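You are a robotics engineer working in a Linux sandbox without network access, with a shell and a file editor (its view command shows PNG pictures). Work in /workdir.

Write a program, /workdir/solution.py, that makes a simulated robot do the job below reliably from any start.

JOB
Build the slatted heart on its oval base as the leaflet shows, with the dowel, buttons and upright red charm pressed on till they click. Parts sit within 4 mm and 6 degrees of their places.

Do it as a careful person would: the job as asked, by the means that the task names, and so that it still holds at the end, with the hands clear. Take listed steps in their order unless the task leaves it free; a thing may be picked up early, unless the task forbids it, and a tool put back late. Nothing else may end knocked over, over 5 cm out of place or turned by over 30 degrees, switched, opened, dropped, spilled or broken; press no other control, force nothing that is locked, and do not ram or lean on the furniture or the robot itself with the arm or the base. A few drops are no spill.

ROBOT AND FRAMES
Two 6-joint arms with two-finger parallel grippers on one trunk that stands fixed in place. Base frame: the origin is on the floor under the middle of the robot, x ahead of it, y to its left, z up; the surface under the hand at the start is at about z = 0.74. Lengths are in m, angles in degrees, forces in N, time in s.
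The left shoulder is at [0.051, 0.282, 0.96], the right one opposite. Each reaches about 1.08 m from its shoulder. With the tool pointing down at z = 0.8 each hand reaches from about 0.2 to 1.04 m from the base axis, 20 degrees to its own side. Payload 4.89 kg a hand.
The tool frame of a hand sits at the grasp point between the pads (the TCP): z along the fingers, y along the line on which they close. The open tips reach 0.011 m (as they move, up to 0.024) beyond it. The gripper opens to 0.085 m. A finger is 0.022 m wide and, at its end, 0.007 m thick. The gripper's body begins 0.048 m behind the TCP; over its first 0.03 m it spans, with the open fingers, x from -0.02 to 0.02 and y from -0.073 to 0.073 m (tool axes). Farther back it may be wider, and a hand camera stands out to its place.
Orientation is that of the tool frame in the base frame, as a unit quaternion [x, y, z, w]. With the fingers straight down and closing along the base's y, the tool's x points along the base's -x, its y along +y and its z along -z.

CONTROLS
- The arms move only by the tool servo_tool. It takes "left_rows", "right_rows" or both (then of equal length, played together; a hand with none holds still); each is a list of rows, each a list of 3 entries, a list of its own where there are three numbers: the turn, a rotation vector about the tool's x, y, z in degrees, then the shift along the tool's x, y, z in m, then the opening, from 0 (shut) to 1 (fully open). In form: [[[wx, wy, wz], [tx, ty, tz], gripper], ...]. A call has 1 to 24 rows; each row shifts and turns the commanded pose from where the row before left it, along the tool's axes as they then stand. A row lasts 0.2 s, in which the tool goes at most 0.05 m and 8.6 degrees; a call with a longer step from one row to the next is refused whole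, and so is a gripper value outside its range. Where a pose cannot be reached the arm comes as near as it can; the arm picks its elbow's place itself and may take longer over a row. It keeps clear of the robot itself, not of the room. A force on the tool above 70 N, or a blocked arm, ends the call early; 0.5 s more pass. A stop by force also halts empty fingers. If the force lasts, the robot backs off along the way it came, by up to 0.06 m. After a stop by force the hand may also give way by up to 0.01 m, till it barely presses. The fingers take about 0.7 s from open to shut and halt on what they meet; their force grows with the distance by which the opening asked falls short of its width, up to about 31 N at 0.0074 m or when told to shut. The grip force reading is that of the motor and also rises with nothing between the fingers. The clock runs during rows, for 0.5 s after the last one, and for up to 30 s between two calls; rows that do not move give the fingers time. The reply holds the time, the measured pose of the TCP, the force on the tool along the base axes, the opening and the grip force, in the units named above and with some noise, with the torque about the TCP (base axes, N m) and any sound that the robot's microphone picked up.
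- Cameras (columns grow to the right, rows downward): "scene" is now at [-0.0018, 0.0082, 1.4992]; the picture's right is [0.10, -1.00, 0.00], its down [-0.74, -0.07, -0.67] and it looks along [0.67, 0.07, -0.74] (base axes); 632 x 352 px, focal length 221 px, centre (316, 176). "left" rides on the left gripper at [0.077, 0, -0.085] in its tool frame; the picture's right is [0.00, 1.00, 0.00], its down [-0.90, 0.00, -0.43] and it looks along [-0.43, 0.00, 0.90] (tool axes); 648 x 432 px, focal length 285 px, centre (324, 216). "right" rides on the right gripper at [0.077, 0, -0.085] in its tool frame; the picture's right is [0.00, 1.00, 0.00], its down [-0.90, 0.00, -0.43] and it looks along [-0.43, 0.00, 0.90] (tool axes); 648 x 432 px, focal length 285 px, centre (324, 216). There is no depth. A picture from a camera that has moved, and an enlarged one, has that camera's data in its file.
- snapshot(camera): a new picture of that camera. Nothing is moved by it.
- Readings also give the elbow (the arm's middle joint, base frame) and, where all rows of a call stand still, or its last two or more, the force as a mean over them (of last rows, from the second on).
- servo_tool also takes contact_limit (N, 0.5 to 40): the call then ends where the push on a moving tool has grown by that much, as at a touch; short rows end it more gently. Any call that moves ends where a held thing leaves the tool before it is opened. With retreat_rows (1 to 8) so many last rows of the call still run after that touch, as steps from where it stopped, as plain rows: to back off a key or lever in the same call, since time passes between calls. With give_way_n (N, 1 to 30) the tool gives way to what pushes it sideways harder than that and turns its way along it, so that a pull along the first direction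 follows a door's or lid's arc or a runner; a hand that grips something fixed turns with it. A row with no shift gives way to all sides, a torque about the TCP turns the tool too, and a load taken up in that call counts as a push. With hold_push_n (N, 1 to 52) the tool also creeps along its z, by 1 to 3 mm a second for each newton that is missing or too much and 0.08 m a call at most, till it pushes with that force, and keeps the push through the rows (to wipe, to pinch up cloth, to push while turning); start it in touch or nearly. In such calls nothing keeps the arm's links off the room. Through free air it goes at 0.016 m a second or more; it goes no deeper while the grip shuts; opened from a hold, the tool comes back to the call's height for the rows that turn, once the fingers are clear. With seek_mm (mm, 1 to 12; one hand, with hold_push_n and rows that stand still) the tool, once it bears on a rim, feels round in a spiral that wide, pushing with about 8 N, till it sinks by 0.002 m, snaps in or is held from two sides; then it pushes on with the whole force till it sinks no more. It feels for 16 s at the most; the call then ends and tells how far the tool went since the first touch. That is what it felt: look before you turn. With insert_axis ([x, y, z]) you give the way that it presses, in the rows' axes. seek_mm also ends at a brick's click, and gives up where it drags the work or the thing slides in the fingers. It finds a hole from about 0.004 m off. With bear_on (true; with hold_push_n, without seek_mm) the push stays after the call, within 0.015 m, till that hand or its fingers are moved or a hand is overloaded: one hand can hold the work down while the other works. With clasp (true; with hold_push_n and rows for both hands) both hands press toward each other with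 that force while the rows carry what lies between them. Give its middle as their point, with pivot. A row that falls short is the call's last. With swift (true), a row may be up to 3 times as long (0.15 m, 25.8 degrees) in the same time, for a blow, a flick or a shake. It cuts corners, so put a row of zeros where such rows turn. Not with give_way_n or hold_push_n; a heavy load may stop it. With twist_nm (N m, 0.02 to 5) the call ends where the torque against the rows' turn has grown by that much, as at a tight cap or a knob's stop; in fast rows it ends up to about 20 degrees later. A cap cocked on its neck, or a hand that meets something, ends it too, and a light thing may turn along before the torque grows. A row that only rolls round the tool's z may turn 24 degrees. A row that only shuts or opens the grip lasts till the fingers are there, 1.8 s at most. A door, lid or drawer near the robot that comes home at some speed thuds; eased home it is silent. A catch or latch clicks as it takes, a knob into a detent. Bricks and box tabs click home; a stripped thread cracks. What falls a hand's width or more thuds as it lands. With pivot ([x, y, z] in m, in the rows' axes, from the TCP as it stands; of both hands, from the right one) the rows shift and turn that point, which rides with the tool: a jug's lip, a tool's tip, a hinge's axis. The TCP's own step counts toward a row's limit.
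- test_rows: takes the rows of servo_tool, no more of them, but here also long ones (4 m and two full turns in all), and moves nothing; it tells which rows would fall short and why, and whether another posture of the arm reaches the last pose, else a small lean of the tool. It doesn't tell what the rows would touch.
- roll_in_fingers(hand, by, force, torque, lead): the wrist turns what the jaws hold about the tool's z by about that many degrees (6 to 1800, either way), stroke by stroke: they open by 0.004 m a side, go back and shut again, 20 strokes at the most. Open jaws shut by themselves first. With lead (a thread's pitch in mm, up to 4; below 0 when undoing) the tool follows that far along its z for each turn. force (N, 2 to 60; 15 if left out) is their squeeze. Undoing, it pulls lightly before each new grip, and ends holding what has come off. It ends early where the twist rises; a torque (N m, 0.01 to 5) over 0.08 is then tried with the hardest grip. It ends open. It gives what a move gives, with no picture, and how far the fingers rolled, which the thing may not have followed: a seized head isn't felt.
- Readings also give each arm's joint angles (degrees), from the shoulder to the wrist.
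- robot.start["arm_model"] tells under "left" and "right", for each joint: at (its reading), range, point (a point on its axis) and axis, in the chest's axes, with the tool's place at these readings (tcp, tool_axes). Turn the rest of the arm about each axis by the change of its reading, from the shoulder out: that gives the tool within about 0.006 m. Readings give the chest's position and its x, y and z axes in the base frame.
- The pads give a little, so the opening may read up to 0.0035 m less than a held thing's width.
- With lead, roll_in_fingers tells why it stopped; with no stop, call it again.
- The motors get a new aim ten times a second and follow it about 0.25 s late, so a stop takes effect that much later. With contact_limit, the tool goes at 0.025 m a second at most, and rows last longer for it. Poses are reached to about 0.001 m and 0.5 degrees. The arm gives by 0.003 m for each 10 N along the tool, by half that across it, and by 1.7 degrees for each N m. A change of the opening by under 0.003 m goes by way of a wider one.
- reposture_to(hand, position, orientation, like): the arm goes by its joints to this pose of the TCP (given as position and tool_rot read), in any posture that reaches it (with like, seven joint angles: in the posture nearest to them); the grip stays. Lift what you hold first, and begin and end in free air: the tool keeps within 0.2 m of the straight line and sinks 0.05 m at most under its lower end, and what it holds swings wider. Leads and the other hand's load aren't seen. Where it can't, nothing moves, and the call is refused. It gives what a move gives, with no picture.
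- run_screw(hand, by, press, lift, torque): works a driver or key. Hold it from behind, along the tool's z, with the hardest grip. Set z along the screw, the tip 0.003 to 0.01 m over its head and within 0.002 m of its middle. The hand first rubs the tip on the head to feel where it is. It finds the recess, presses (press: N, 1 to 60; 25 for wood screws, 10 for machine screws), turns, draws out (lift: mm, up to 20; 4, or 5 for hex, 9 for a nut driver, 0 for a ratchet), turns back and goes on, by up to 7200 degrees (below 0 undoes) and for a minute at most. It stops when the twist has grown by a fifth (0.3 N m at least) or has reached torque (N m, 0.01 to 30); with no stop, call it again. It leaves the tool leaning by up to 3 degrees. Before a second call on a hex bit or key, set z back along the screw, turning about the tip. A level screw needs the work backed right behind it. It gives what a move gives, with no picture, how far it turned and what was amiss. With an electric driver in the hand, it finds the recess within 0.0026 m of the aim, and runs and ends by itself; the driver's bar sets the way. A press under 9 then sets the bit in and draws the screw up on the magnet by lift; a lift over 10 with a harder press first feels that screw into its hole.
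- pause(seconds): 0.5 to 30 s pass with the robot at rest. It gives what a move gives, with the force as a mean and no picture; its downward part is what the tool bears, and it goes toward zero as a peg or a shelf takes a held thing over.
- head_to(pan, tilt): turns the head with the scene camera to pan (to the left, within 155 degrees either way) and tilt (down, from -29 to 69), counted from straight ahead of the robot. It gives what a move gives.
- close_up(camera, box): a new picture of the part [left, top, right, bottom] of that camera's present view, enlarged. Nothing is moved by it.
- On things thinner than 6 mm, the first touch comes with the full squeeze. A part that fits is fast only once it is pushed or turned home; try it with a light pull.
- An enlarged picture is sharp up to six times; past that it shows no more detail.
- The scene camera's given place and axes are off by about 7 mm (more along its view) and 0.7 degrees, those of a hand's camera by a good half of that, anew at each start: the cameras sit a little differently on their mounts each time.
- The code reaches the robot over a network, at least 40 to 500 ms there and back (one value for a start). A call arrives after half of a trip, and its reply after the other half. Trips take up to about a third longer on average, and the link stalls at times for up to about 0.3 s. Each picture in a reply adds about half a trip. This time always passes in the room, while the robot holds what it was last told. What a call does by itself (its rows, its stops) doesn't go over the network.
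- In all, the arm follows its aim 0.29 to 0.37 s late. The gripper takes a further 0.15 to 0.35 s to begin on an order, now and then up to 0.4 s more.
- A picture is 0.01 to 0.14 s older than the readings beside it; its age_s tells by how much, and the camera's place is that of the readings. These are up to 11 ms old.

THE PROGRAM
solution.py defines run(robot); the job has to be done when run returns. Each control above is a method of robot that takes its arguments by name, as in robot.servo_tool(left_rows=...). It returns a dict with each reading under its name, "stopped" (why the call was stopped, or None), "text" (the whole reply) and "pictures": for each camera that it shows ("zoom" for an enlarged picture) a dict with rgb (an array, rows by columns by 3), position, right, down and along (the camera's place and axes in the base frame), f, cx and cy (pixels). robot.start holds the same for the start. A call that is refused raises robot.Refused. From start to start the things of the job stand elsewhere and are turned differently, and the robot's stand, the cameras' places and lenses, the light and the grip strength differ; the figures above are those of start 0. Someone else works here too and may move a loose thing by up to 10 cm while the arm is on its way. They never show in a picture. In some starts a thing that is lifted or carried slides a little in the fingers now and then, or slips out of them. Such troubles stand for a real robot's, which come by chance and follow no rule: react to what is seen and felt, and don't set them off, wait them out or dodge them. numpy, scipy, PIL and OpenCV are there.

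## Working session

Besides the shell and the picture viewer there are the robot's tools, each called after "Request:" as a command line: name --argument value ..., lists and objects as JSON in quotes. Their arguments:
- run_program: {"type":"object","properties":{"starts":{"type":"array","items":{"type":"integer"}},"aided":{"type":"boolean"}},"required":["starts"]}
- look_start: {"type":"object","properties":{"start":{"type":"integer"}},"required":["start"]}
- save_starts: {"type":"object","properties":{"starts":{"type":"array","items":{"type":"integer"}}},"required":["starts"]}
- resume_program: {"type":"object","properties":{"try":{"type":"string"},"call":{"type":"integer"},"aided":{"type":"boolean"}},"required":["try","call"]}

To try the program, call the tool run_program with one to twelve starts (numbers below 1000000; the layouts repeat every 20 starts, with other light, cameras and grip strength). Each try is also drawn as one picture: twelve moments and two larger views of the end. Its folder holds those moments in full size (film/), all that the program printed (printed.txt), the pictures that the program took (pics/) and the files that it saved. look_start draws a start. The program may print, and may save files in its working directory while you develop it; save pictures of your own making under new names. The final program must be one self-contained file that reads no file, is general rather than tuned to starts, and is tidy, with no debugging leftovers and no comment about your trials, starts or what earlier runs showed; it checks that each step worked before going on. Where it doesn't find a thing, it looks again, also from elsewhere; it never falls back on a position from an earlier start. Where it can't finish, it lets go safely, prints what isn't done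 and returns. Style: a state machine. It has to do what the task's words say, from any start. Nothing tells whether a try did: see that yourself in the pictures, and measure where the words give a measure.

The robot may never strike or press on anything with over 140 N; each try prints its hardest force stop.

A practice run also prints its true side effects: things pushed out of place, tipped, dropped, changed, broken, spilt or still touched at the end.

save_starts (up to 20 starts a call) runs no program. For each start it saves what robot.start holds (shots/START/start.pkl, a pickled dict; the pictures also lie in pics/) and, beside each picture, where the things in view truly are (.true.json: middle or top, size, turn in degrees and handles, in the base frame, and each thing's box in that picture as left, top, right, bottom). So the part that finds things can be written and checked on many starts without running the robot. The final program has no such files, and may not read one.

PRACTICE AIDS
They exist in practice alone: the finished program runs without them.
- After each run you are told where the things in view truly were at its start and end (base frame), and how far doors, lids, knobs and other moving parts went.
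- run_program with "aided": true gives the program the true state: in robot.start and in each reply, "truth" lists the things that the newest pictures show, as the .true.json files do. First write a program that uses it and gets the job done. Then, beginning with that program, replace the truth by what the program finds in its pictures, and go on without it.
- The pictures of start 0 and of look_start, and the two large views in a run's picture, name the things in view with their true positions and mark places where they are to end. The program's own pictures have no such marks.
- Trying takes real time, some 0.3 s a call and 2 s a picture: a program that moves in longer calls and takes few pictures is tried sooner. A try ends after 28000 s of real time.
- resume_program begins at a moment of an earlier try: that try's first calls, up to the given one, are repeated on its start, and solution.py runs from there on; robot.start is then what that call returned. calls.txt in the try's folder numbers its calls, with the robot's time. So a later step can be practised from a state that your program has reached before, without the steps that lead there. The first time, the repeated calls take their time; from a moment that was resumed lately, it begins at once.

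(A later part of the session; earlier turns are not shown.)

```bash
cd /workdir; for d in runs/053_* runs/043_*; do awk -v d=$(basename $d) '/^== /{s=$2" "$4} /^   #/{ if (prev ~ /STOP/ && $0 ~ / n3 p/ && s ~ /mount/) {print d, s; print "   ", substr(prev,1,110); print "   ", substr($0,1,170)} prev=$0}' $d/log.txt; done
```

```text
053_start60 mount 8
       #384 t644.0 l n15 p [ 556.2  140.1 1017.8] F [0.0, -0.2, 0.3] g 0.053  STOP row 14   | o [ 604.    91.2 100
       #385 t663.5 l n3 p [ 577.4  144.4 1022.3] F [-7.4, -5.0, -8.1] g 0.053    | o [ 606.4   92.5 1006.9]
053_start61 mount 0
       #58 t100.0 r n16 p [531.8 -37.7 852.1] F [0.6, 0.0, -0.2] g 0.0098  STOP row 12   | o [ 379.5  398.6 1189.4
       #59 t102.7 r n3 p [531.9 -38.  839.4] F [0.6, -0.1, 1.4] g 0.0098 snap STOP row 3 (  it sank and bears again, or is held from two sides; the com | o [ 379.3  398.6 118
053_start61 mount 4
       #202 t389.0 r n15 p [533.6  -0.5 982.9] F [0.7, -0.1, -0.2] g 0.068  STOP row 13   | o [ 379.4  398.6 1189.
       #203 t409.9 r n3 p [534.4  -0.1 947.6] F [0.3, -0.5, 3.8] g 0.068    | o [ 379.3  398.6 1189.4]
053_start61 mount 7
       #326 t660.3 l n15 p [509.1  45.2 965.6] F [1.2, -1.9, -1.2] g 0.0309  STOP row 14   | o [563.1   1.3 956.6]
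       #327 t679.1 l n3 p [522.   44.8 967.3] F [-7.9, 0.8, 0.1] g 0.0309    | o [565.8   0.8 957.5]
053_start65 mount 0
       #55 t79.6 r n16 p [ 639.7 -139.6  854.8] F [0.0, 0.1, 1.3] g 0.0101  STOP row 10   | o [ 380.4  399.4 1189.
       #56 t96.9 r n3 p [ 639.3 -138.3  852.7] F [0.5, -2.3, 7.2] g 0.0101    | o [ 380.2  399.4 1189.6]
053_start65 mount 0
       #63 t104.7 r n15 p [ 639.7 -138.7  852.5] F [-0.2, -0.5, 0.4] g 0.0101  STOP row 11   | o [ 380.4  399.3 11
       #64 t107.2 r n3 p [ 639.9 -139.2  839.3] F [-0.5, 0.4, 0.5] g 0.0101 snap STOP row 3 (  it sank and bears again, or is held from two sides; the com | o [ 380.4  399.3 
053_start65 mount 1
       #136 t228.9 r n14 p [ 550.5 -149.1  966.5] F [0.8, -1.1, 1.1] g 0.0292  STOP row 10   | o [ 383.5  400.4 11
       #137 t237.4 r n3 p [ 551.1 -150.1  888. ] F [0.1, 0.3, -0.3] g 0.0292    | o [ 383.5  400.4 1188.3]
053_start65 mount 2
       #162 t273.8 r n16 p [ 551.7 -151.1  966. ] F [-0.1, -0.1, 1.0] g 0.0282  STOP row 12   | o [ 383.5  400.4 1
       #163 t286.5 r n3 p [ 551.6 -151.   886.5] F [-0.6, 0.2, -0.6] g 0.0282    | o [ 383.5  400.4 1188.3]
053_start66 mount 0
       #51 t78.8 r n15 p [797.7   9.6 854.6] F [-0.4, -0.6, 0.7] g 0.0099  STOP row 10   | o [ 380.3  399.7 1188.8
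       #52 t96.2 r n3 p [797.8  12.1 852.3] F [-1.8, -2.4, 9.6] g 0.0099    | o [ 380.   399.6 1188.9]
053_start66 mount 0
       #60 t106.4 r n16 p [798.4   9.2 851.8] F [-1.6, -0.2, 0.5] g 0.0099  STOP row 12   | o [ 380.3  399.7 1188.
       #61 t109.2 r n3 p [799.1   8.1 838.9] F [-0.1, -0.1, 2.1] g 0.0099 snap STOP row 3 (  it sank and bears again, or is held from two sides; the com | o [ 380.2  399.7 11
053_start66 mount 1
       #179 t315.6 r n16 p [604.  -53.8 966.7] F [-0.5, 0.1, 0.5] g 0.0283  STOP row 12   | o [ 380.6  397.8 1191.
       #180 t328.4 r n3 p [603.4 -53.  887.3] F [-0.3, 0.1, 0.2] g 0.0283    | o [ 380.6  397.8 1191. ]
053_start66 mount 2
       #207 t374.0 r n16 p [599.9 -45.6 970.2] F [0.2, -1.2, 0.6] g 0.0283  STOP row 13   | o [ 380.5  399.9 1189.
       #208 t382.6 r n3 p [600.2 -46.6 890.5] F [-0.3, -0.8, -0.1] g 0.0283    | o [ 380.5  399.9 1189.9]
053_start66 mount 17
       #720 t1348.4 r n14 p [ 551.8 -110.2  963.5] F [-0.8, 0.6, -0.6] g 0.0307  STOP row 14   | o [612.8 -40.5 96
       #721 t1356.5 r n3 p [ 565.2 -112.2  964. ] F [-1.9, -0.5, 0.1] g 0.0307 snap STOP row 3 (  it sank and bears again, or is held from two sides; the com | o [615.4 -40.5
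053_start68 mount 2
       #157 t277.2 r n16 p [556.2  84.1 966.6] F [-0.2, 0.4, -0.2] g 0.0292  STOP row 13   | o [ 379.2  399.8 1191
       #158 t286.2 r n3 p [554.9  85.1 890.2] F [0.2, 0.2, -0.2] g 0.0285    | o [ 379.2  399.8 1191.2]
053_start68 mount 3
       #182 t324.9 r n15 p [554.1  86.8 966.9] F [0.6, 0.4, -0.7] g 0.0292  STOP row 11   | o [ 379.3  399.8 1191.
       #183 t337.8 r n3 p [553.8  86.6 887.3] F [0.6, 0.0, -1.0] g 0.0292    | o [ 379.2  399.8 1191.2]
053_start68 mount 15
       #588 t1143.5 r n13 p [502.9 123.1 886.5] F [-1.3, 0.4, 0.3] g 0.0154  STOP row 13   | o [560.6  97.  956.5]
       #589 t1148.7 r n3 p [514.  124.1 888. ] F [-0.7, 1.5, -0.7] g 0.0154 snap STOP row 3 (  it sank and bears again, or is held from two sides; the com | o [563.3  97.5 95
053_start69 mount 0
       #56 t80.8 r n15 p [719.8   6.7 855.1] F [0.8, 0.0, 0.7] g 0.0098  STOP row 9 (  | o [ 379.8  399.7 1190.4]
       #57 t98.1 r n3 p [718.7   7.8 853.2] F [1.6, -2.7, 7.3] g 0.0098    | o [ 379.6  399.6 1190.4]
053_start69 mount 0
       #67 t109.6 r n16 p [720.1   7.4 853.5] F [0.7, -0.1, 0.7] g 0.0098  STOP row 11   | o [ 379.8  399.7 1190.4
       #68 t112.8 r n3 p [719.7   5.9 839.6] F [0.8, 0.1, 1.4] g 0.0098 snap STOP row 3 (  it sank and bears again, or is held from two sides; the com | o [ 379.8  399.7 1190
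053_start69 mount 4
       #263 t460.1 r n15 p [560.9  50.8 981.7] F [0.9, 0.7, 0.1] g 0.0681  STOP row 11   | o [ 377.6  399.5 1189.1
       #264 t465.8 r n3 p [561.2  52.2 946.4] F [0.7, -1.4, 1.2] g 0.0681  STOP row 3 (  it sank and bears again, or is held from two sides; the com | o [ 377.5  399.4 1189.1
053_start69 mount 12
       #562 t1017.3 r n13 p [525.2  26.7 968.4] F [-1.7, -0.6, -0.2] g 0.0151  STOP row 13   | o [584.4  52.3 955.
       #563 t1023.2 r n3 p [534.5  25.1 970.6] F [-2.1, -0.6, 0.4] g 0.0151  STOP row 3 (  it sank and bears again, or is held from two sides; the com | o [586.1  52.1 956. ]
053_start71 mount 2
       #152 t261.0 r n15 p [574.9  70.1 971.1] F [-1.1, 0.7, 0.0] g 0.0284  STOP row 14   | o [ 380.3  401.2 1191.
       #153 t273.9 r n3 p [574.8  71.2 891. ] F [0.2, -0.9, -0.3] g 0.0284    | o [ 380.3  401.3 1191.3]
053_start72 mount 0
       #55 t89.6 r n15 p [ 509.4 -147.2  855.4] F [-0.2, -0.2, 0.6] g 0.0101  STOP row 9 (  | o [ 379.6  399.4 118
       #56 t107.1 r n3 p [ 509.  -148.2  852.5] F [1.7, -1.3, 7.0] g 0.0101    | o [ 379.5  399.3 1187.7]
053_start72 mount 0
       #63 t116.3 r n16 p [ 509.  -148.1  852.6] F [0.5, 0.1, 0.0] g 0.0101  STOP row 11   | o [ 379.6  399.3 1187
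       #64 t119.4 r n3 p [ 508.5 -148.4  839.4] F [0.1, 0.3, 0.5] g 0.0101 snap STOP row 3 (  it sank and bears again, or is held from two sides; the com | o [ 379.5  399.3 1
053_start72 mount 2
       #129 t231.1 r n15 p [ 555.7 -129.4  966.3] F [0.1, -0.2, 1.6] g 0.0279  STOP row 12   | o [ 379.9  399.9 11
       #130 t244.0 r n3 p [ 554.6 -129.1  886.6] F [0.9, 0.0, 0.5] g 0.0279    | o [ 379.9  399.9 1189.9]
053_start73 mount 0
       #54 t80.8 r n16 p [516.6 -13.2 852.1] F [0.2, -0.2, 0.7] g 0.0102  STOP row 13   | o [ 379.9  400.8 1189.9]
       #55 t83.6 r n3 p [516.7 -13.4 839.3] F [-0.3, 0.5, 0.1] g 0.0102 snap STOP row 3 (  it sank and bears again, or is held from two sides; the com | o [ 379.9  400.9 1189
053_start74 mount 0
       #55 t85.2 r n15 p [586.8  -8.8 853.6] F [-1.6, 1.0, 0.5] g 0.01  STOP row 12   | o [ 380.8  399.8 1190.7]
       #56 t88.0 r n3 p [586.6  -9.2 841. ] F [0.2, -0.3, 0.6] g 0.01 snap STOP row 3 (  it sank and bears again, or is held from two sides; the com | o [ 380.7  399.9 1190.7
053_start74 mount 2
       #137 t223.8 r n15 p [549.1  42.6 970.4] F [-0.6, 0.3, -0.1] g 0.0294  STOP row 13   | o [ 379.8  400.6 1189
       #138 t236.5 r n3 p [550.3  42.7 890.3] F [0.1, -0.8, -0.4] g 0.0294    | o [ 379.7  400.6 1189.4]
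053_start74 mount 3
       #161 t271.6 r n15 p [549.6  41.  969.5] F [0.5, -0.8, 0.9] g 0.0278  STOP row 12   | o [ 379.7  400.6 1189.
       #162 t280.3 r n3 p [549.   40.1 889.5] F [-0.4, -0.1, 0.7] g 0.0278    | o [ 379.7  400.6 1189.4]
053_start74 mount 7
       #315 t545.2 l n14 p [508.5  91.1 966.6] F [0.7, -1.2, -0.4] g 0.0309  STOP row 14   | o [560.1  47.6 956.4]
       #316 t563.4 l n3 p [520.2  90.9 969.5] F [-8.0, -0.2, -1.9] g 0.0309    | o [563.2  47.1 957.7]
053_start74 mount 16
       #741 t1322.3 r n14 p [500.3  24.  894.1] F [-0.5, -0.2, -0.5] g 0.0154  STOP row 14   | o [559.3  49.7 956.
       #742 t1327.1 r n3 p [512.   23.5 893. ] F [-0.9, -1.2, -1.4] g 0.0152 snap STOP row 3 (  it sank and bears again, or is held from two sides; the com | o [561.9  50.  9
053_start76 mount 1
       #201 t352.0 r n16 p [604.1  91.4 964.7] F [1.2, 0.7, 0.7] g 0.0282  STOP row 15   | o [ 379.7  400.5 1190.5
       #202 t364.9 r n3 p [604.1  91.5 884.9] F [0.3, 0.0, -0.1] g 0.0282    | o [ 379.6  400.5 1190.6]
053_start76 mount 2
       #228 t411.8 r n16 p [598.6  92.4 969.6] F [-0.2, -0.6, 1.2] g 0.0283  STOP row 15   | o [ 379.6  400.5 1190
       #229 t420.6 r n3 p [598.6  93.9 889.8] F [-0.7, 0.4, -1.0] g 0.0278    | o [ 379.6  400.5 1190.5]
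053_start76 mount 14
       #658 t1293.7 r n14 p [547.6  74.8 933.8] F [-1.9, -0.3, -0.3] g 0.0154  STOP row 14   | o [612.6 101.7 955.
       #659 t1300.2 r n3 p [559.1  74.  933. ] F [-1.8, -0.3, -1.2] g 0.0151 snap STOP row 3 (  it sank and bears again, or is held from two sides; the com | o [614.9 101.7 9
053_start79 mount 1
       #108 t202.7 r n15 p [563.8 -10.5 966.2] F [0.1, -0.8, 0.8] g 0.0291  STOP row 13   | o [ 380.   398.8 1190.
       #109 t211.9 r n3 p [563.8 -11.6 886.2] F [-1.1, -0.2, -0.2] g 0.0291    | o [ 380.   398.8 1190.5]
053_start79 mount 4
       #194 t378.8 r n16 p [547.5  -1.8 977.1] F [0.4, -0.2, -0.8] g 0.068  STOP row 12   | o [ 380.1  398.7 1190.
       #195 t399.3 r n3 p [545.5  -2.8 942.6] F [-3.4, -1.6, 10.0] g 0.068    | o [ 379.8  398.7 1190.3]
043_start1 mount 0
       #53 t89.1 r n15 p [533.1 -38.7 852.3] F [-0.4, -0.3, 0.9] g 0.0098  STOP row 10   | o [ 380.4  399.8 1188. 
       #54 t92.3 r n3 p [533.3 -39.1 839. ] F [0.2, 0.0, 1.8] g 0.0098 snap STOP row 3 (  it sank and bears again, or is held from two sides; the com | o [ 380.4  399.8 1188.
043_start1 mount 1
       #152 t315.0 r n14 p [543.9 -17.1 968. ] F [0.4, -1.0, 0.6] g 0.0283  STOP row 12   | o [ 380.4  399.8 1188.
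       #153 t327.9 r n3 p [543.7 -17.2 888.3] F [-0.2, 0.7, 0.5] g 0.0283    | o [ 380.4  399.8 1188. ]
043_start10 mount 0
       #52 t79.9 r n15 p [531.9 141.1 853.5] F [0.0, 0.4, 1.1] g 0.0101  STOP row 11   | o [ 381.4  399.5 1189.4]
       #53 t87.0 r n3 p [534.4 140.7 839.5] F [-0.2, -0.1, 0.9] g 0.0101 snap STOP row 3 (  it sank and bears again, or is held from two sides; the com | o [ 381.4  399.5 118
043_start10 mount 1
       #96 t156.8 r n15 p [551.4 159.1 969.3] F [0.5, 0.0, 0.7] g 0.028  STOP row 13   | o [ 380.4  399.8 1191.8]
       #97 t165.3 r n3 p [551.9 159.1 888.9] F [0.0, -0.3, 0.5] g 0.028    | o [ 380.5  399.8 1191.8]
043_start13 mount 0
       #60 t91.9 r n15 p [515.3 -12.4 852.8] F [0.8, -0.6, 0.1] g 0.0103  STOP row 12   | o [ 379.9  400.7 1189.2]
       #61 t94.8 r n3 p [515.  -12.5 840. ] F [-0.6, 0.2, 0.5] g 0.0103 snap STOP row 3 (  it sank and bears again, or is held from two sides; the com | o [ 379.8  400.7 1189
043_start13 mount 2
       #135 t219.8 r n18 p [559.   23.  965.5] F [0.3, 0.8, -0.5] g 0.028 snap STOP row 15   | o [ 377.2  399.5 11
       #136 t232.6 r n3 p [559.2  22.6 886.1] F [-0.7, -0.1, 0.4] g 0.028    | o [ 377.1  399.5 1187.8]
043_start14 mount 0
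       #55 t101.5 r n17 p [586.1 -10.1 861.8] F [0.1, 0.1, 1.0] g 0.01  STOP row 9 (  | o [ 380.7  400.  1190.1]
       #56 t119.1 r n3 p [585.   -8.3 859.5] F [0.4, -1.2, 7.3] g 0.01    | o [ 380.5  400.  1190.2]
043_start14 mount 0
       #64 t130.7 r n16 p [586.1  -8.4 861.3] F [-0.2, 1.3, 2.4] g 0.01  STOP row 11   | o [ 380.7  400.  1190.1]
       #65 t148.3 r n3 p [587.3 -11.5 858.8] F [0.8, 1.0, 8.8] g 0.01    | o [ 380.5  400.  1190.2]
043_start14 mount 0
       #75 t163.4 r n16 p [585.1  -6.8 859.6] F [-0.3, -0.5, 0.4] g 0.01  STOP row 13   | o [ 380.7  400.  1190.1]
       #76 t181.0 r n3 p [585.8  -4.  857.9] F [-2.6, 0.3, 10.1] g 0.01    | o [ 380.4  400.1 1190.2]
043_start14 mount 2
       #162 t356.2 r n16 p [546.7  42.4 969.9] F [0.2, -0.4, -0.3] g 0.0292  STOP row 13   | o [ 378.2  397.6 1188
       #163 t365.0 r n3 p [547.   41.4 890.4] F [0.7, -0.7, 0.4] g 0.0286    | o [ 378.2  397.6 1188.9]
043_start15 mount 0
       #57 t98.0 r n15 p [544.2  -3.4 851.8] F [0.8, 1.8, 0.5] g 0.0101  STOP row 13   | o [ 378.7  400.6 1187.6]
       #58 t101.6 r n3 p [544.4  -4.5 838.8] F [0.0, -0.8, 1.8] g 0.0101 snap STOP row 3 (  it sank and bears again, or is held from two sides; the com | o [ 378.7  400.6 118
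043_start15 mount 1
       #114 t213.8 r n15 p [558.6  95.2 966.7] F [0.3, -0.3, 0.3] g 0.028  STOP row 13   | o [ 382.4  402.5 1191.1
       #115 t226.7 r n3 p [558.6  95.  886.8] F [-0.3, 0.6, -0.4] g 0.028    | o [ 382.4  402.5 1191.1]
043_start15 mount 3
       #193 t381.7 r n16 p [554.7  98.9 969.7] F [0.3, -0.7, 0.4] g 0.0282  STOP row 13   | o [ 380.   400.7 1190.
       #194 t391.5 r n3 p [555.1  97.7 890.3] F [-0.2, 0.5, -0.3] g 0.0282    | o [ 380.1  400.7 1190. ]
043_start17 mount 1
       #161 t263.5 r n16 p [ 561.3 -140.8  967.2] F [-1.0, -0.7, 0.2] g 0.0281  STOP row 13   | o [ 379.8  400.1 1
       #162 t276.2 r n3 p [ 560.7 -141.   887.2] F [0.7, 0.5, -0.1] g 0.0281    | o [ 379.9  400.1 1190.1]
043_start18 mount 3
       #163 t286.6 r n16 p [558.3  -0.3 969.5] F [-0.3, -0.6, 0.6] g 0.0292  STOP row 14   | o [ 379.8  399.8 1192
       #164 t299.4 r n3 p [558.8  -0.6 890. ] F [-0.3, 0.8, -1.4] g 0.0287    | o [ 379.8  399.8 1192.2]
043_start18 mount 5
       #243 t450.2 l n13 p [523.2   8.6 874.3] F [-0.7, 0.7, -1.4] g 0.0609  STOP row 12   | o [571.6   4.9 955.1]
       #244 t464.3 l n3 p [538.8  11.5 877.9] F [-1.3, 0.2, 0.5] g 0.0609  STOP row 3 (  it sank and bears again, or is held from two sides; the com | o [575.7   5.7 959.9]
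043_start19 mount 0
       #51 t77.9 r n17 p [553.3 -47.9 852.1] F [-0.4, 0.4, 1.0] g 0.01  STOP row 13   | o [ 379.2  398.5 1190.1]
       #52 t80.7 r n3 p [553.9 -48.  839.3] F [-0.4, 0.6, 0.3] g 0.01 snap STOP row 3 (  it sank and bears again, or is held from two sides; the com | o [ 379.2  398.5 1190.1
043_start19 mount 1
       #96 t150.1 r n15 p [563.4  -2.  967. ] F [0.3, -0.8, 0.6] g 0.029  STOP row 10   | o [ 380.1  399.7 1190.2]
       #97 t155.8 r n3 p [562.   -4.1 957.3] F [-0.4, -0.2, -1.0] g 0.0281  STOP row 3 (  it sank and bears again, or is held from two sides; the com | o [ 380.1  399.7 1190.
043_start19 mount 1
       #118 t186.7 r n15 p [568.6 -14.1 967.8] F [0.3, 0.3, 0.9] g 0.0281  STOP row 8 (  | o [ 380.   400.8 1190. 
       #119 t196.9 r n3 p [568.1 -12.7 948.7] F [-0.2, -0.4, -0.5] g 0.0281  STOP row 3 (  it sank and bears again, or is held from two sides; the com | o [ 380.   400.8 1190
043_start3 mount 0
       #55 t95.0 r n15 p [808.6   8.4 852.7] F [-0.9, 0.5, 0.3] g 0.0099  STOP row 12   | o [ 380.9  400.4 1189.8]
       #56 t98.2 r n3 p [808.8   7.8 839.1] F [1.1, 0.6, 0.7] g 0.0099 snap STOP row 3 (  it sank and bears again, or is held from two sides; the com | o [ 380.8  400.4 1189.
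043_start3 mount 2
       #169 t322.3 r n16 p [647.4  11.7 968.7] F [-1.1, 0.2, -0.8] g 0.029  STOP row 13   | o [ 384.   400.1 1192.
       #170 t335.3 r n3 p [647.4  11.5 888.9] F [0.3, -0.1, -0.3] g 0.029    | o [ 383.8  400.1 1192.7]
043_start3 mount 3
       #199 t387.6 r n16 p [646.9  13.2 968.5] F [-0.2, -0.9, -0.1] g 0.0278  STOP row 13   | o [ 379.9  399.5 118
       #200 t400.6 r n3 p [647.1  12.8 888.6] F [-0.1, 0.0, -0.5] g 0.0278    | o [ 379.9  399.5 1189.7]
043_start4 mount 0
       #59 t88.9 r n16 p [846.2  31.6 857.1] F [-1.2, -0.3, -0.4] g 0.0102  STOP row 13   | o [ 378.6  398.6 1192.
       #60 t91.2 r n3 p [846.6  31.5 847.2] F [0.2, 0.9, 1.0] g 0.0102 snap STOP row 3 (  it sank and bears again, or is held from two sides; the com | o [ 378.4  398.6 1192.
043_start4 mount 1
       #148 t245.9 r n16 p [653.3   4.7 969.7] F [-0.4, -0.7, 0.2] g 0.0282  STOP row 15   | o [ 378.8  399.  1188
       #149 t254.7 r n3 p [652.7   4.2 889.4] F [-0.1, 0.5, 1.2] g 0.0282    | o [ 378.9  399.  1188.8]
043_start4 mount 2
       #175 t294.9 r n14 p [650.8   7.3 968.1] F [0.3, 0.1, 0.1] g 0.0288  STOP row 12   | o [ 378.9  398.9 1188.8
       #176 t307.7 r n3 p [651.2   7.1 888. ] F [-0.2, 0.3, -0.1] g 0.0288    | o [ 378.9  399.  1188.8]
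043_start4 mount 3
       #204 t350.7 r n15 p [652.8   7.2 970.4] F [0.6, -0.6, 0.8] g 0.0295  STOP row 13   | o [ 378.9  399.  1188.
       #205 t359.3 r n3 p [652.9   6.7 890.6] F [-0.8, -0.5, -1.1] g 0.0289    | o [ 378.9  399.  1188.8]
043_start4 mount 7
       #361 t631.8 l n14 p [611.1  54.8 968.7] F [-0.8, 0.7, -0.3] g 0.0308  STOP row 13   | o [ 662.    11.2 1003
       #362 t640.6 l n3 p [625.2  55.  964.8] F [-1.0, -0.2, 0.6] g 0.0308  STOP row 3 (  it sank and bears again, or is held from two sides; the com | o [ 665.    11.  1003.
043_start4 mount 9
       #469 t842.3 r n13 p [ 607.5   34.3 1008.4] F [-1.4, 0.1, 0.3] g 0.0156  STOP row 13   | o [ 667.2    9.2 10
       #470 t855.4 r n3 p [ 617.6   36.3 1010.5] F [-2.0, 0.9, 0.1] g 0.0156 snap STOP row 3 (  it sank and bears again, or is held from two sides; the com | o [ 669.2    9.6
043_start4 mount 15
       #660 t1230.5 r n13 p [613.4  38.5 899. ] F [-1.4, -0.6, -0.8] g 0.0153  STOP row 13   | o [ 666.3   10.3 10
       #661 t1238.0 r n3 p [626.7  39.3 897.2] F [-2.3, -0.6, 0.9] g 0.0153 snap STOP row 3 (  it sank and bears again, or is held from two sides; the com | o [ 668.9   11.2 
043_start7 mount 4
       #277 t463.0 r n16 p [580.8  91.7 980.9] F [0.2, 0.2, -1.7] g 0.0682  STOP row 12   | o [ 379.8  398.6 1190.
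       #278 t483.0 r n3 p [579.7 100.  947. ] F [-2.0, -1.7, 7.3] g 0.0682    | o [ 379.4  398.6 1190.9]
```

```bash
cd /workdir; for d in runs/0[345]*_*; do [ -f $d/log.txt ] && awk -v d=$(basename $d) '/^== /{s=$2" "$4} /left the tool|thud/{print d, s, substr($0,1,75), ($0~/thud/?"THUD":""), ($0~/left the/?"LEFT":"")}' $d/log.txt; done | cut -c1-140; grep -n snap runs/043_start13/log.txt | cut -c1-120; ls runs | cut -c1-3 | uniq -c | tail -22 | tr '\n' ' '
```

```text
041_start4 recover 5    #384 t677.2 r n24 p [ 373.1  390.6 1073.4] F [0.4, 0.3, -1.0] g 0.0487 t THUD LEFT
041_start6 mount 8    #348 t605.8 l n20 p [654.5 151.1 838. ] F [0.9, 2.5, -0.3] g 0.0424  STO  LEFT
042_start0 mount 8    #358 t692.2 l n17 p [534.  204.2 809.2] F [0.1, -1.4, 0.1] g 0.0427  STO  LEFT
043_start1 check 5    #306 t620.3 l n24 p [ 184.  -136.  1116.5] F [0.3, -0.1, -0.2] g 0.0848  THUD 
043_start1 fetch 6    #388 t767.9 l n2 p [517.2 338.4 789.7] F [0.1, 0.3, 0.6] g 0.0174  STOP   LEFT
043_start13 recover 5    #257 t450.7 r n1 p [ 577.7   52.4 1002.2] F [0.2, 0.7, 1.3] g 0.0825 thu THUD 
043_start14 check 5    #287 t610.9 l n0 p [ 195.8  -72.9 1058.6] F [0.0, 0.0, -1.4] g 0.0851 th THUD 
043_start17 fetch 6    #303 t517.4 l n3 p [436.9 168.  791.5] F [0.5, -0.4, -0.5] g 0.0177  STO  LEFT
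043_start19 check 5    #268 t455.4 l n1 p [721.6   2.5 775.7] F [14.8, 12.3, 34.0] g 0.0828 thu THUD 
043_start19 give_up 6    #273 t538.0 r n16 p [ 614.1  -58.1 1088.1] F [-0.6, -1.0, 1.1] g 0.0816   LEFT
043_start19 give_up 6 Could not get clear: stopped in row 4 (right hand): the held thing left the  LEFT
047_start18 mount 8    #404 t759.3 l n1 p [ 529.9   59.  1017.1] F [0.3, 0.7, -1.1] g 0.0594 th THUD 
053_start69 mount 4    #236 t413.8 r n24 p [756.  -22.9 892.6] F [0.3, -0.9, -0.4] g 0.0584  ST  LEFT
053_start74 recover 7    #393 t720.9 l n22 p [ 538.   -35.  1009.2] F [-0.3, -0.6, 1.1] g 0.0853  THUD 
053_start74 mount 17    #801 t1430.3 r n4 p [455.  -17.3 962.8] F [0.6, 0.2, -0.5] g 0.037 thud  THUD 
053_start74 mount 17    #907 t1625.6 r n3 p [457.2 -20.3 962.7] F [0.9, -0.6, 0.2] g 0.0367 thud THUD 
053_start74 mount 17    #955 t1716.7 r n1 p [511.2 -25.9 964.7] F [-1.1, -0.4, -0.1] g 0.0372 th THUD 
053_start74 mount 17    #1005 t1798.0 r n3 p [455.3 -38.9 965.3] F [-0.4, 0.5, 0.3] g 0.0369 thu THUD 
13:   #61 t94.8 r n3 p [515.  -12.5 840. ] F [-0.6, 0.2, 0.5] g 0.0103 snap STOP row 3 (  it sank and bears again, or is
50:   #135 t219.8 r n18 p [559.   23.  965.5] F [0.3, 0.8, -0.5] g 0.028 snap STOP row 15   | o [ 377.2  399.5 1187.8]
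      1 040       8 041      12 042      12 043       1 044       1 045       1 046       1 047       1 048       1 049       1 050       1 051       1 052      12 053 
```

```bash
cd /workdir; sed -n 10,56p runs/043_start13/log.txt | cut -c1-150; grep -c . runs/043_start13/printed.txt; grep -n "snap" runs/0[45]*/log.txt | awk -F: '{print $1}' | uniq -c | awk '$1>10'
```

```text
  fit3 #53 measure_host s0.64 d [-1.62  0.   -0.    0.06 -0.06  0.12] at [517.2   1.9 740. ]
  fit4 #54 measure_host s0.77 d [ 0.07  0.07  0.   -0.   -0.    0.  ] at [517.2   1.9 740. ]
   #60 t91.9 r n15 p [515.3 -12.4 852.8] F [0.8, -0.6, 0.1] g 0.0103  STOP row 12   | o [ 379.9  400.7 1189.2]
   #61 t94.8 r n3 p [515.  -12.5 840. ] F [-0.6, 0.2, 0.5] g 0.0103 snap STOP row 3 (  it sank and bears again, or is held from two sides; the com | o
== check step 0 #64 t99.3 cpu9
  fit5 #65 misfit s0.97 d [ 0.29  0.72  0.03 -0.03  0.01  0.21] at [516.5   2.3 745. ]
misfit [0.  0.2]
== choose step 1 #65 t99.3 cpu10
== arrange step 1 #65 t99.3 cpu10
  fit6 #69 locate s0.89 d [ 0.85  0.63 -0.    0.    0.    0.72] at [516.6   2.9 740. ]
   #76 t123.4 l n5 p [516.9   2.9 936.1] F [0.1, 0.0, -0.5] g 0.0208    | o [ 378.6 -400.2 1190.5]
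   gap 0.0 -> 0.01
   #82 t133.0 l n9 p [555.4  31.9 936.1] F [0.5, -0.2, 0.4] g 0.01    | o [ 378.6 -400.2 1190.5]
   #83 t134.4 l n1 p [555.2  31.9 934.9] F [0.3, 1.0, 0.3] g 0.0207 pop   | o [ 378.6 -400.2 1190.6]
== choose step 1 #85 t136.9 cpu14
== fetch step 1 #85 t136.9 cpu15
  fit7 #89 locate s1.00 d [ 0.38  0.15  0.    0.   -0.    0.  ] at [ 502.8 -524.7  740. ]
   #94 t154.0 r n12 p [ 511.4 -516.5  765.4] F [-0.1, 0.4, 0.3] g 0.0401    | o [ 377.2  399.3 1187.8]
   gap 19.0 -> 0.0292
== mount step 1 #97 t158.3 cpu15
  fit8 #100 measure_hold s1.00 d [-0.06 -0.   -0.23  0.06 -0.    0.  ] at [ 553.4   34.5 1003.7]
  fit9 #101 measure_host s0.67 d [ 1.56  1.24 -0.   -0.02 -0.01  0.33] at [555.6  31.1 740. ]
  fit10 #102 measure_host s0.64 d [ 0.05  0.07  0.   -0.   -0.    0.  ] at [555.6  31.1 740. ]
   #108 t175.2 r n16 p [561.7  21.2 961.3] F [-0.4, 0.7, 0.9] g 0.0292    | o [ 377.2  399.3 1187.8]
   #109 t180.8 r n24 p [561.7  19.9 866.4] F [0.2, -0.2, -0.1] g 0.0292    | o [ 377.2  399.3 1187.8]
   #110 t184.9 r n17 p [562.4  19.9 800.4] F [-0.7, 0.4, -0.2] g 0.0292    | o [ 377.2  399.3 1187.8]
   #111 t187.1 r n7 p [562.   20.  790.8] F [-0.3, 0.2, 0.8] g 0.0292    | o [ 377.2  399.3 1187.8]
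== check step 1 #114 t191.0 cpu15
  fit11 #115 misfit s0.77 d [ 0.92  0.32 -0.36  0.1  -0.31  0.  ] at [556.   30.2 765.2]
misfit [0.4 0.3]
== choose step 2 #115 t191.0 cpu16
== fetch step 2 #115 t191.0 cpu16
  fit12 #118 locate s1.00 d [ 0.19 -0.23  0.   -0.   -0.    0.  ] at [357.2 -37.7 740. ]
   #125 t205.7 r n12 p [362.9 -46.9 764.8] F [-0.2, 0.8, 0.0] g 0.04    | o [ 377.1  399.5 1187.8]
   gap 19.0 -> 0.028
== mount step 2 #128 t209.6 cpu16
  fit13 #131 measure_hold s0.33 d [-0.   -0.11  9.78  0.    0.    0.  ] at [551.9  36.1 991.8]
  fit14 #131 measure_hold s1.00 d [-4.18  0.04 -1.17  0.05 -0.25 -0.  ] at [ 554.1   32.6 1002.8]
  fit15 #132 measure_host s0.89 d [ 0.91 -0.01  0.    0.   -0.01 -2.02] at [555.6  30.2 740. ]
  fit16 #133 measure_host s0.00 d [-0.  0.  0. -0. -0. -0.] at [555.6  30.2 740. ]
   #135 t219.8 r n18 p [559.   23.  965.5] F [0.3, 0.8, -0.5] g 0.028 snap STOP row 15   | o [ 377.2  399.5 1187.8]
   #136 t232.6 r n3 p [559.2  22.6 886.1] F [-0.7, -0.1, 0.4] g 0.028    | o [ 377.1  399.5 1187.8]
   #137 t236.8 r n17 p [558.8  23.8 819.9] F [1.3, -0.7, -0.6] g 0.028    | o [ 377.1  399.5 1187.8]
   #138 t238.7 r n6 p [557.9  23.2 812.8] F [-0.7, -0.2, -0.2] g 0.028    | o [ 377.1  399.5 1187.8]
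== check step 2 #141 t242.8 cpu17
  fit17 #142 misfit s0.76 d [ 0.71 -0.02  0.09  0.06 -0.21 -0.  ] at [555.6  29.5 788.7]
misfit [0.1 0.2]
2
```

```bash
cd /workdir; for d in runs/0[2345]*_*; do [ -f $d/log.txt ] && awk -v d=$(basename $d) '/^== /{s=$2" "$4} /^   #/{ x=$0; sub(/.*\] g [0-9.]+ /,"",x); sub(/STOP.*/,"",x); sub(/\| o.*/,"",x); gsub(/ /,"",x); if (x!="" && x!="snap" && x!="thud") print d, s, x, substr($0,1,90)}' $d/log.txt; done | cut -c1-170; grep -il "pop" runs/*/printed.txt | head
```

```text
043_start13 arrange 1 pop    #83 t134.4 l n1 p [555.2  31.9 934.9] F [0.3, 1.0, 0.3] g 0.0207 pop   | o [ 378.6 -400
053_start69 mount 12 pop    #566 t1028.8 r n1 p [534.9  25.3 970.9] F [-2.3, -0.3, 0.0] g 0.0234 pop   | o [586.3  
runs/044_start13/printed.txt
```

```bash
cd /workdir; awk '/^== mount step 12 /{p=1} /^== fetch step 13 /{p=0} p' runs/053_start69/log.txt | cut -c1-200; grep -i -n "pop" runs/044_start13/printed.txt | cut -c1-200 | head; grep -n -i "pop" runs/044_start13/log.txt | head -3; sed -n 560,570p runs/053_start69/calls.txt;  sed -n 76,86p runs/043_start13/calls.txt
```

```text
== mount step 12 #554 t1003.5 cpu85
   gap 6.0 -> 0.0151
  fit91 #557 measure_hold s0.47 d [-1.11 -0.01 -0.01  0.    0.11 -0.  ] at [500.2  24.9 969.4]
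  fit92 #557 measure_hold s0.99 d [-1.02  0.01 -2.01 -0.    0.09  0.  ] at [498.5  24.9 968.4]
  fit93 #558 measure_host s0.81 d [ 0.23 -0.41  0.47 -0.05  0.12 -0.04] at [580.1  51.8 953.2]
  fit94 #559 measure_host s0.81 d [-0.27  0.28  0.    0.   -0.    0.  ] at [580.1  52.  953.4]
   #562 t1017.3 r n13 p [525.2  26.7 968.4] F [-1.7, -0.6, -0.2] g 0.0151  STOP row 13   | o [584.4  52.3 955.7]
   #563 t1023.2 r n3 p [534.5  25.1 970.6] F [-2.1, -0.6, 0.4] g 0.0151  STOP row 3 (  it sank and bears again, or is held from two sides; the com | o [586.1  52.1 956. ]
   #565 t1026.6 r n5 p [536.1  25.6 970.9] F [-5.1, 1.5, -0.5] g 0.0151 snap   | o [587.3  52.3 956.2]
   #566 t1028.8 r n1 p [534.9  25.3 970.9] F [-2.3, -0.3, 0.0] g 0.0234 pop   | o [586.3  52.3 955.9]
== check step 12 #568 t1031.4 cpu86
  fit95 #569 misfit s1.00 d [ 0.42 -0.15 -0.96 -0.09  0.05 -0.  ] at [556.6  24.9 965.6]
misfit [0.4 0.1]
== choose step 13 #569 t1031.4 cpu86
36:still open {'stopped': 'stopped in row 1 (left hand): the force on the tool passed its limit at 508 N (the readings are from after the stop); the commanded pose is now the measured one', 'time': 43
560 1012.9 s servo_tool
561 1014.0 s servo_tool
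562 1017.3 s servo_tool
563 1023.2 s servo_tool
564 1024.9 s servo_tool
565 1026.6 s servo_tool
566 1028.8 s servo_tool
567 1030.1 s servo_tool
568 1031.4 s servo_tool
569 1031.5 s close_up
570 1038.6 s servo_tool
76 123.4 s servo_tool
77 124.8 s servo_tool
78 126.3 s servo_tool
79 127.5 s servo_tool
80 128.9 s servo_tool
81 130.4 s servo_tool
82 133.0 s servo_tool
83 134.4 s servo_tool
84 135.5 s servo_tool
85 136.9 s servo_tool
86 140.9 s servo_toolgrep: runs/044_start13/log.txt: No such file or directory
```

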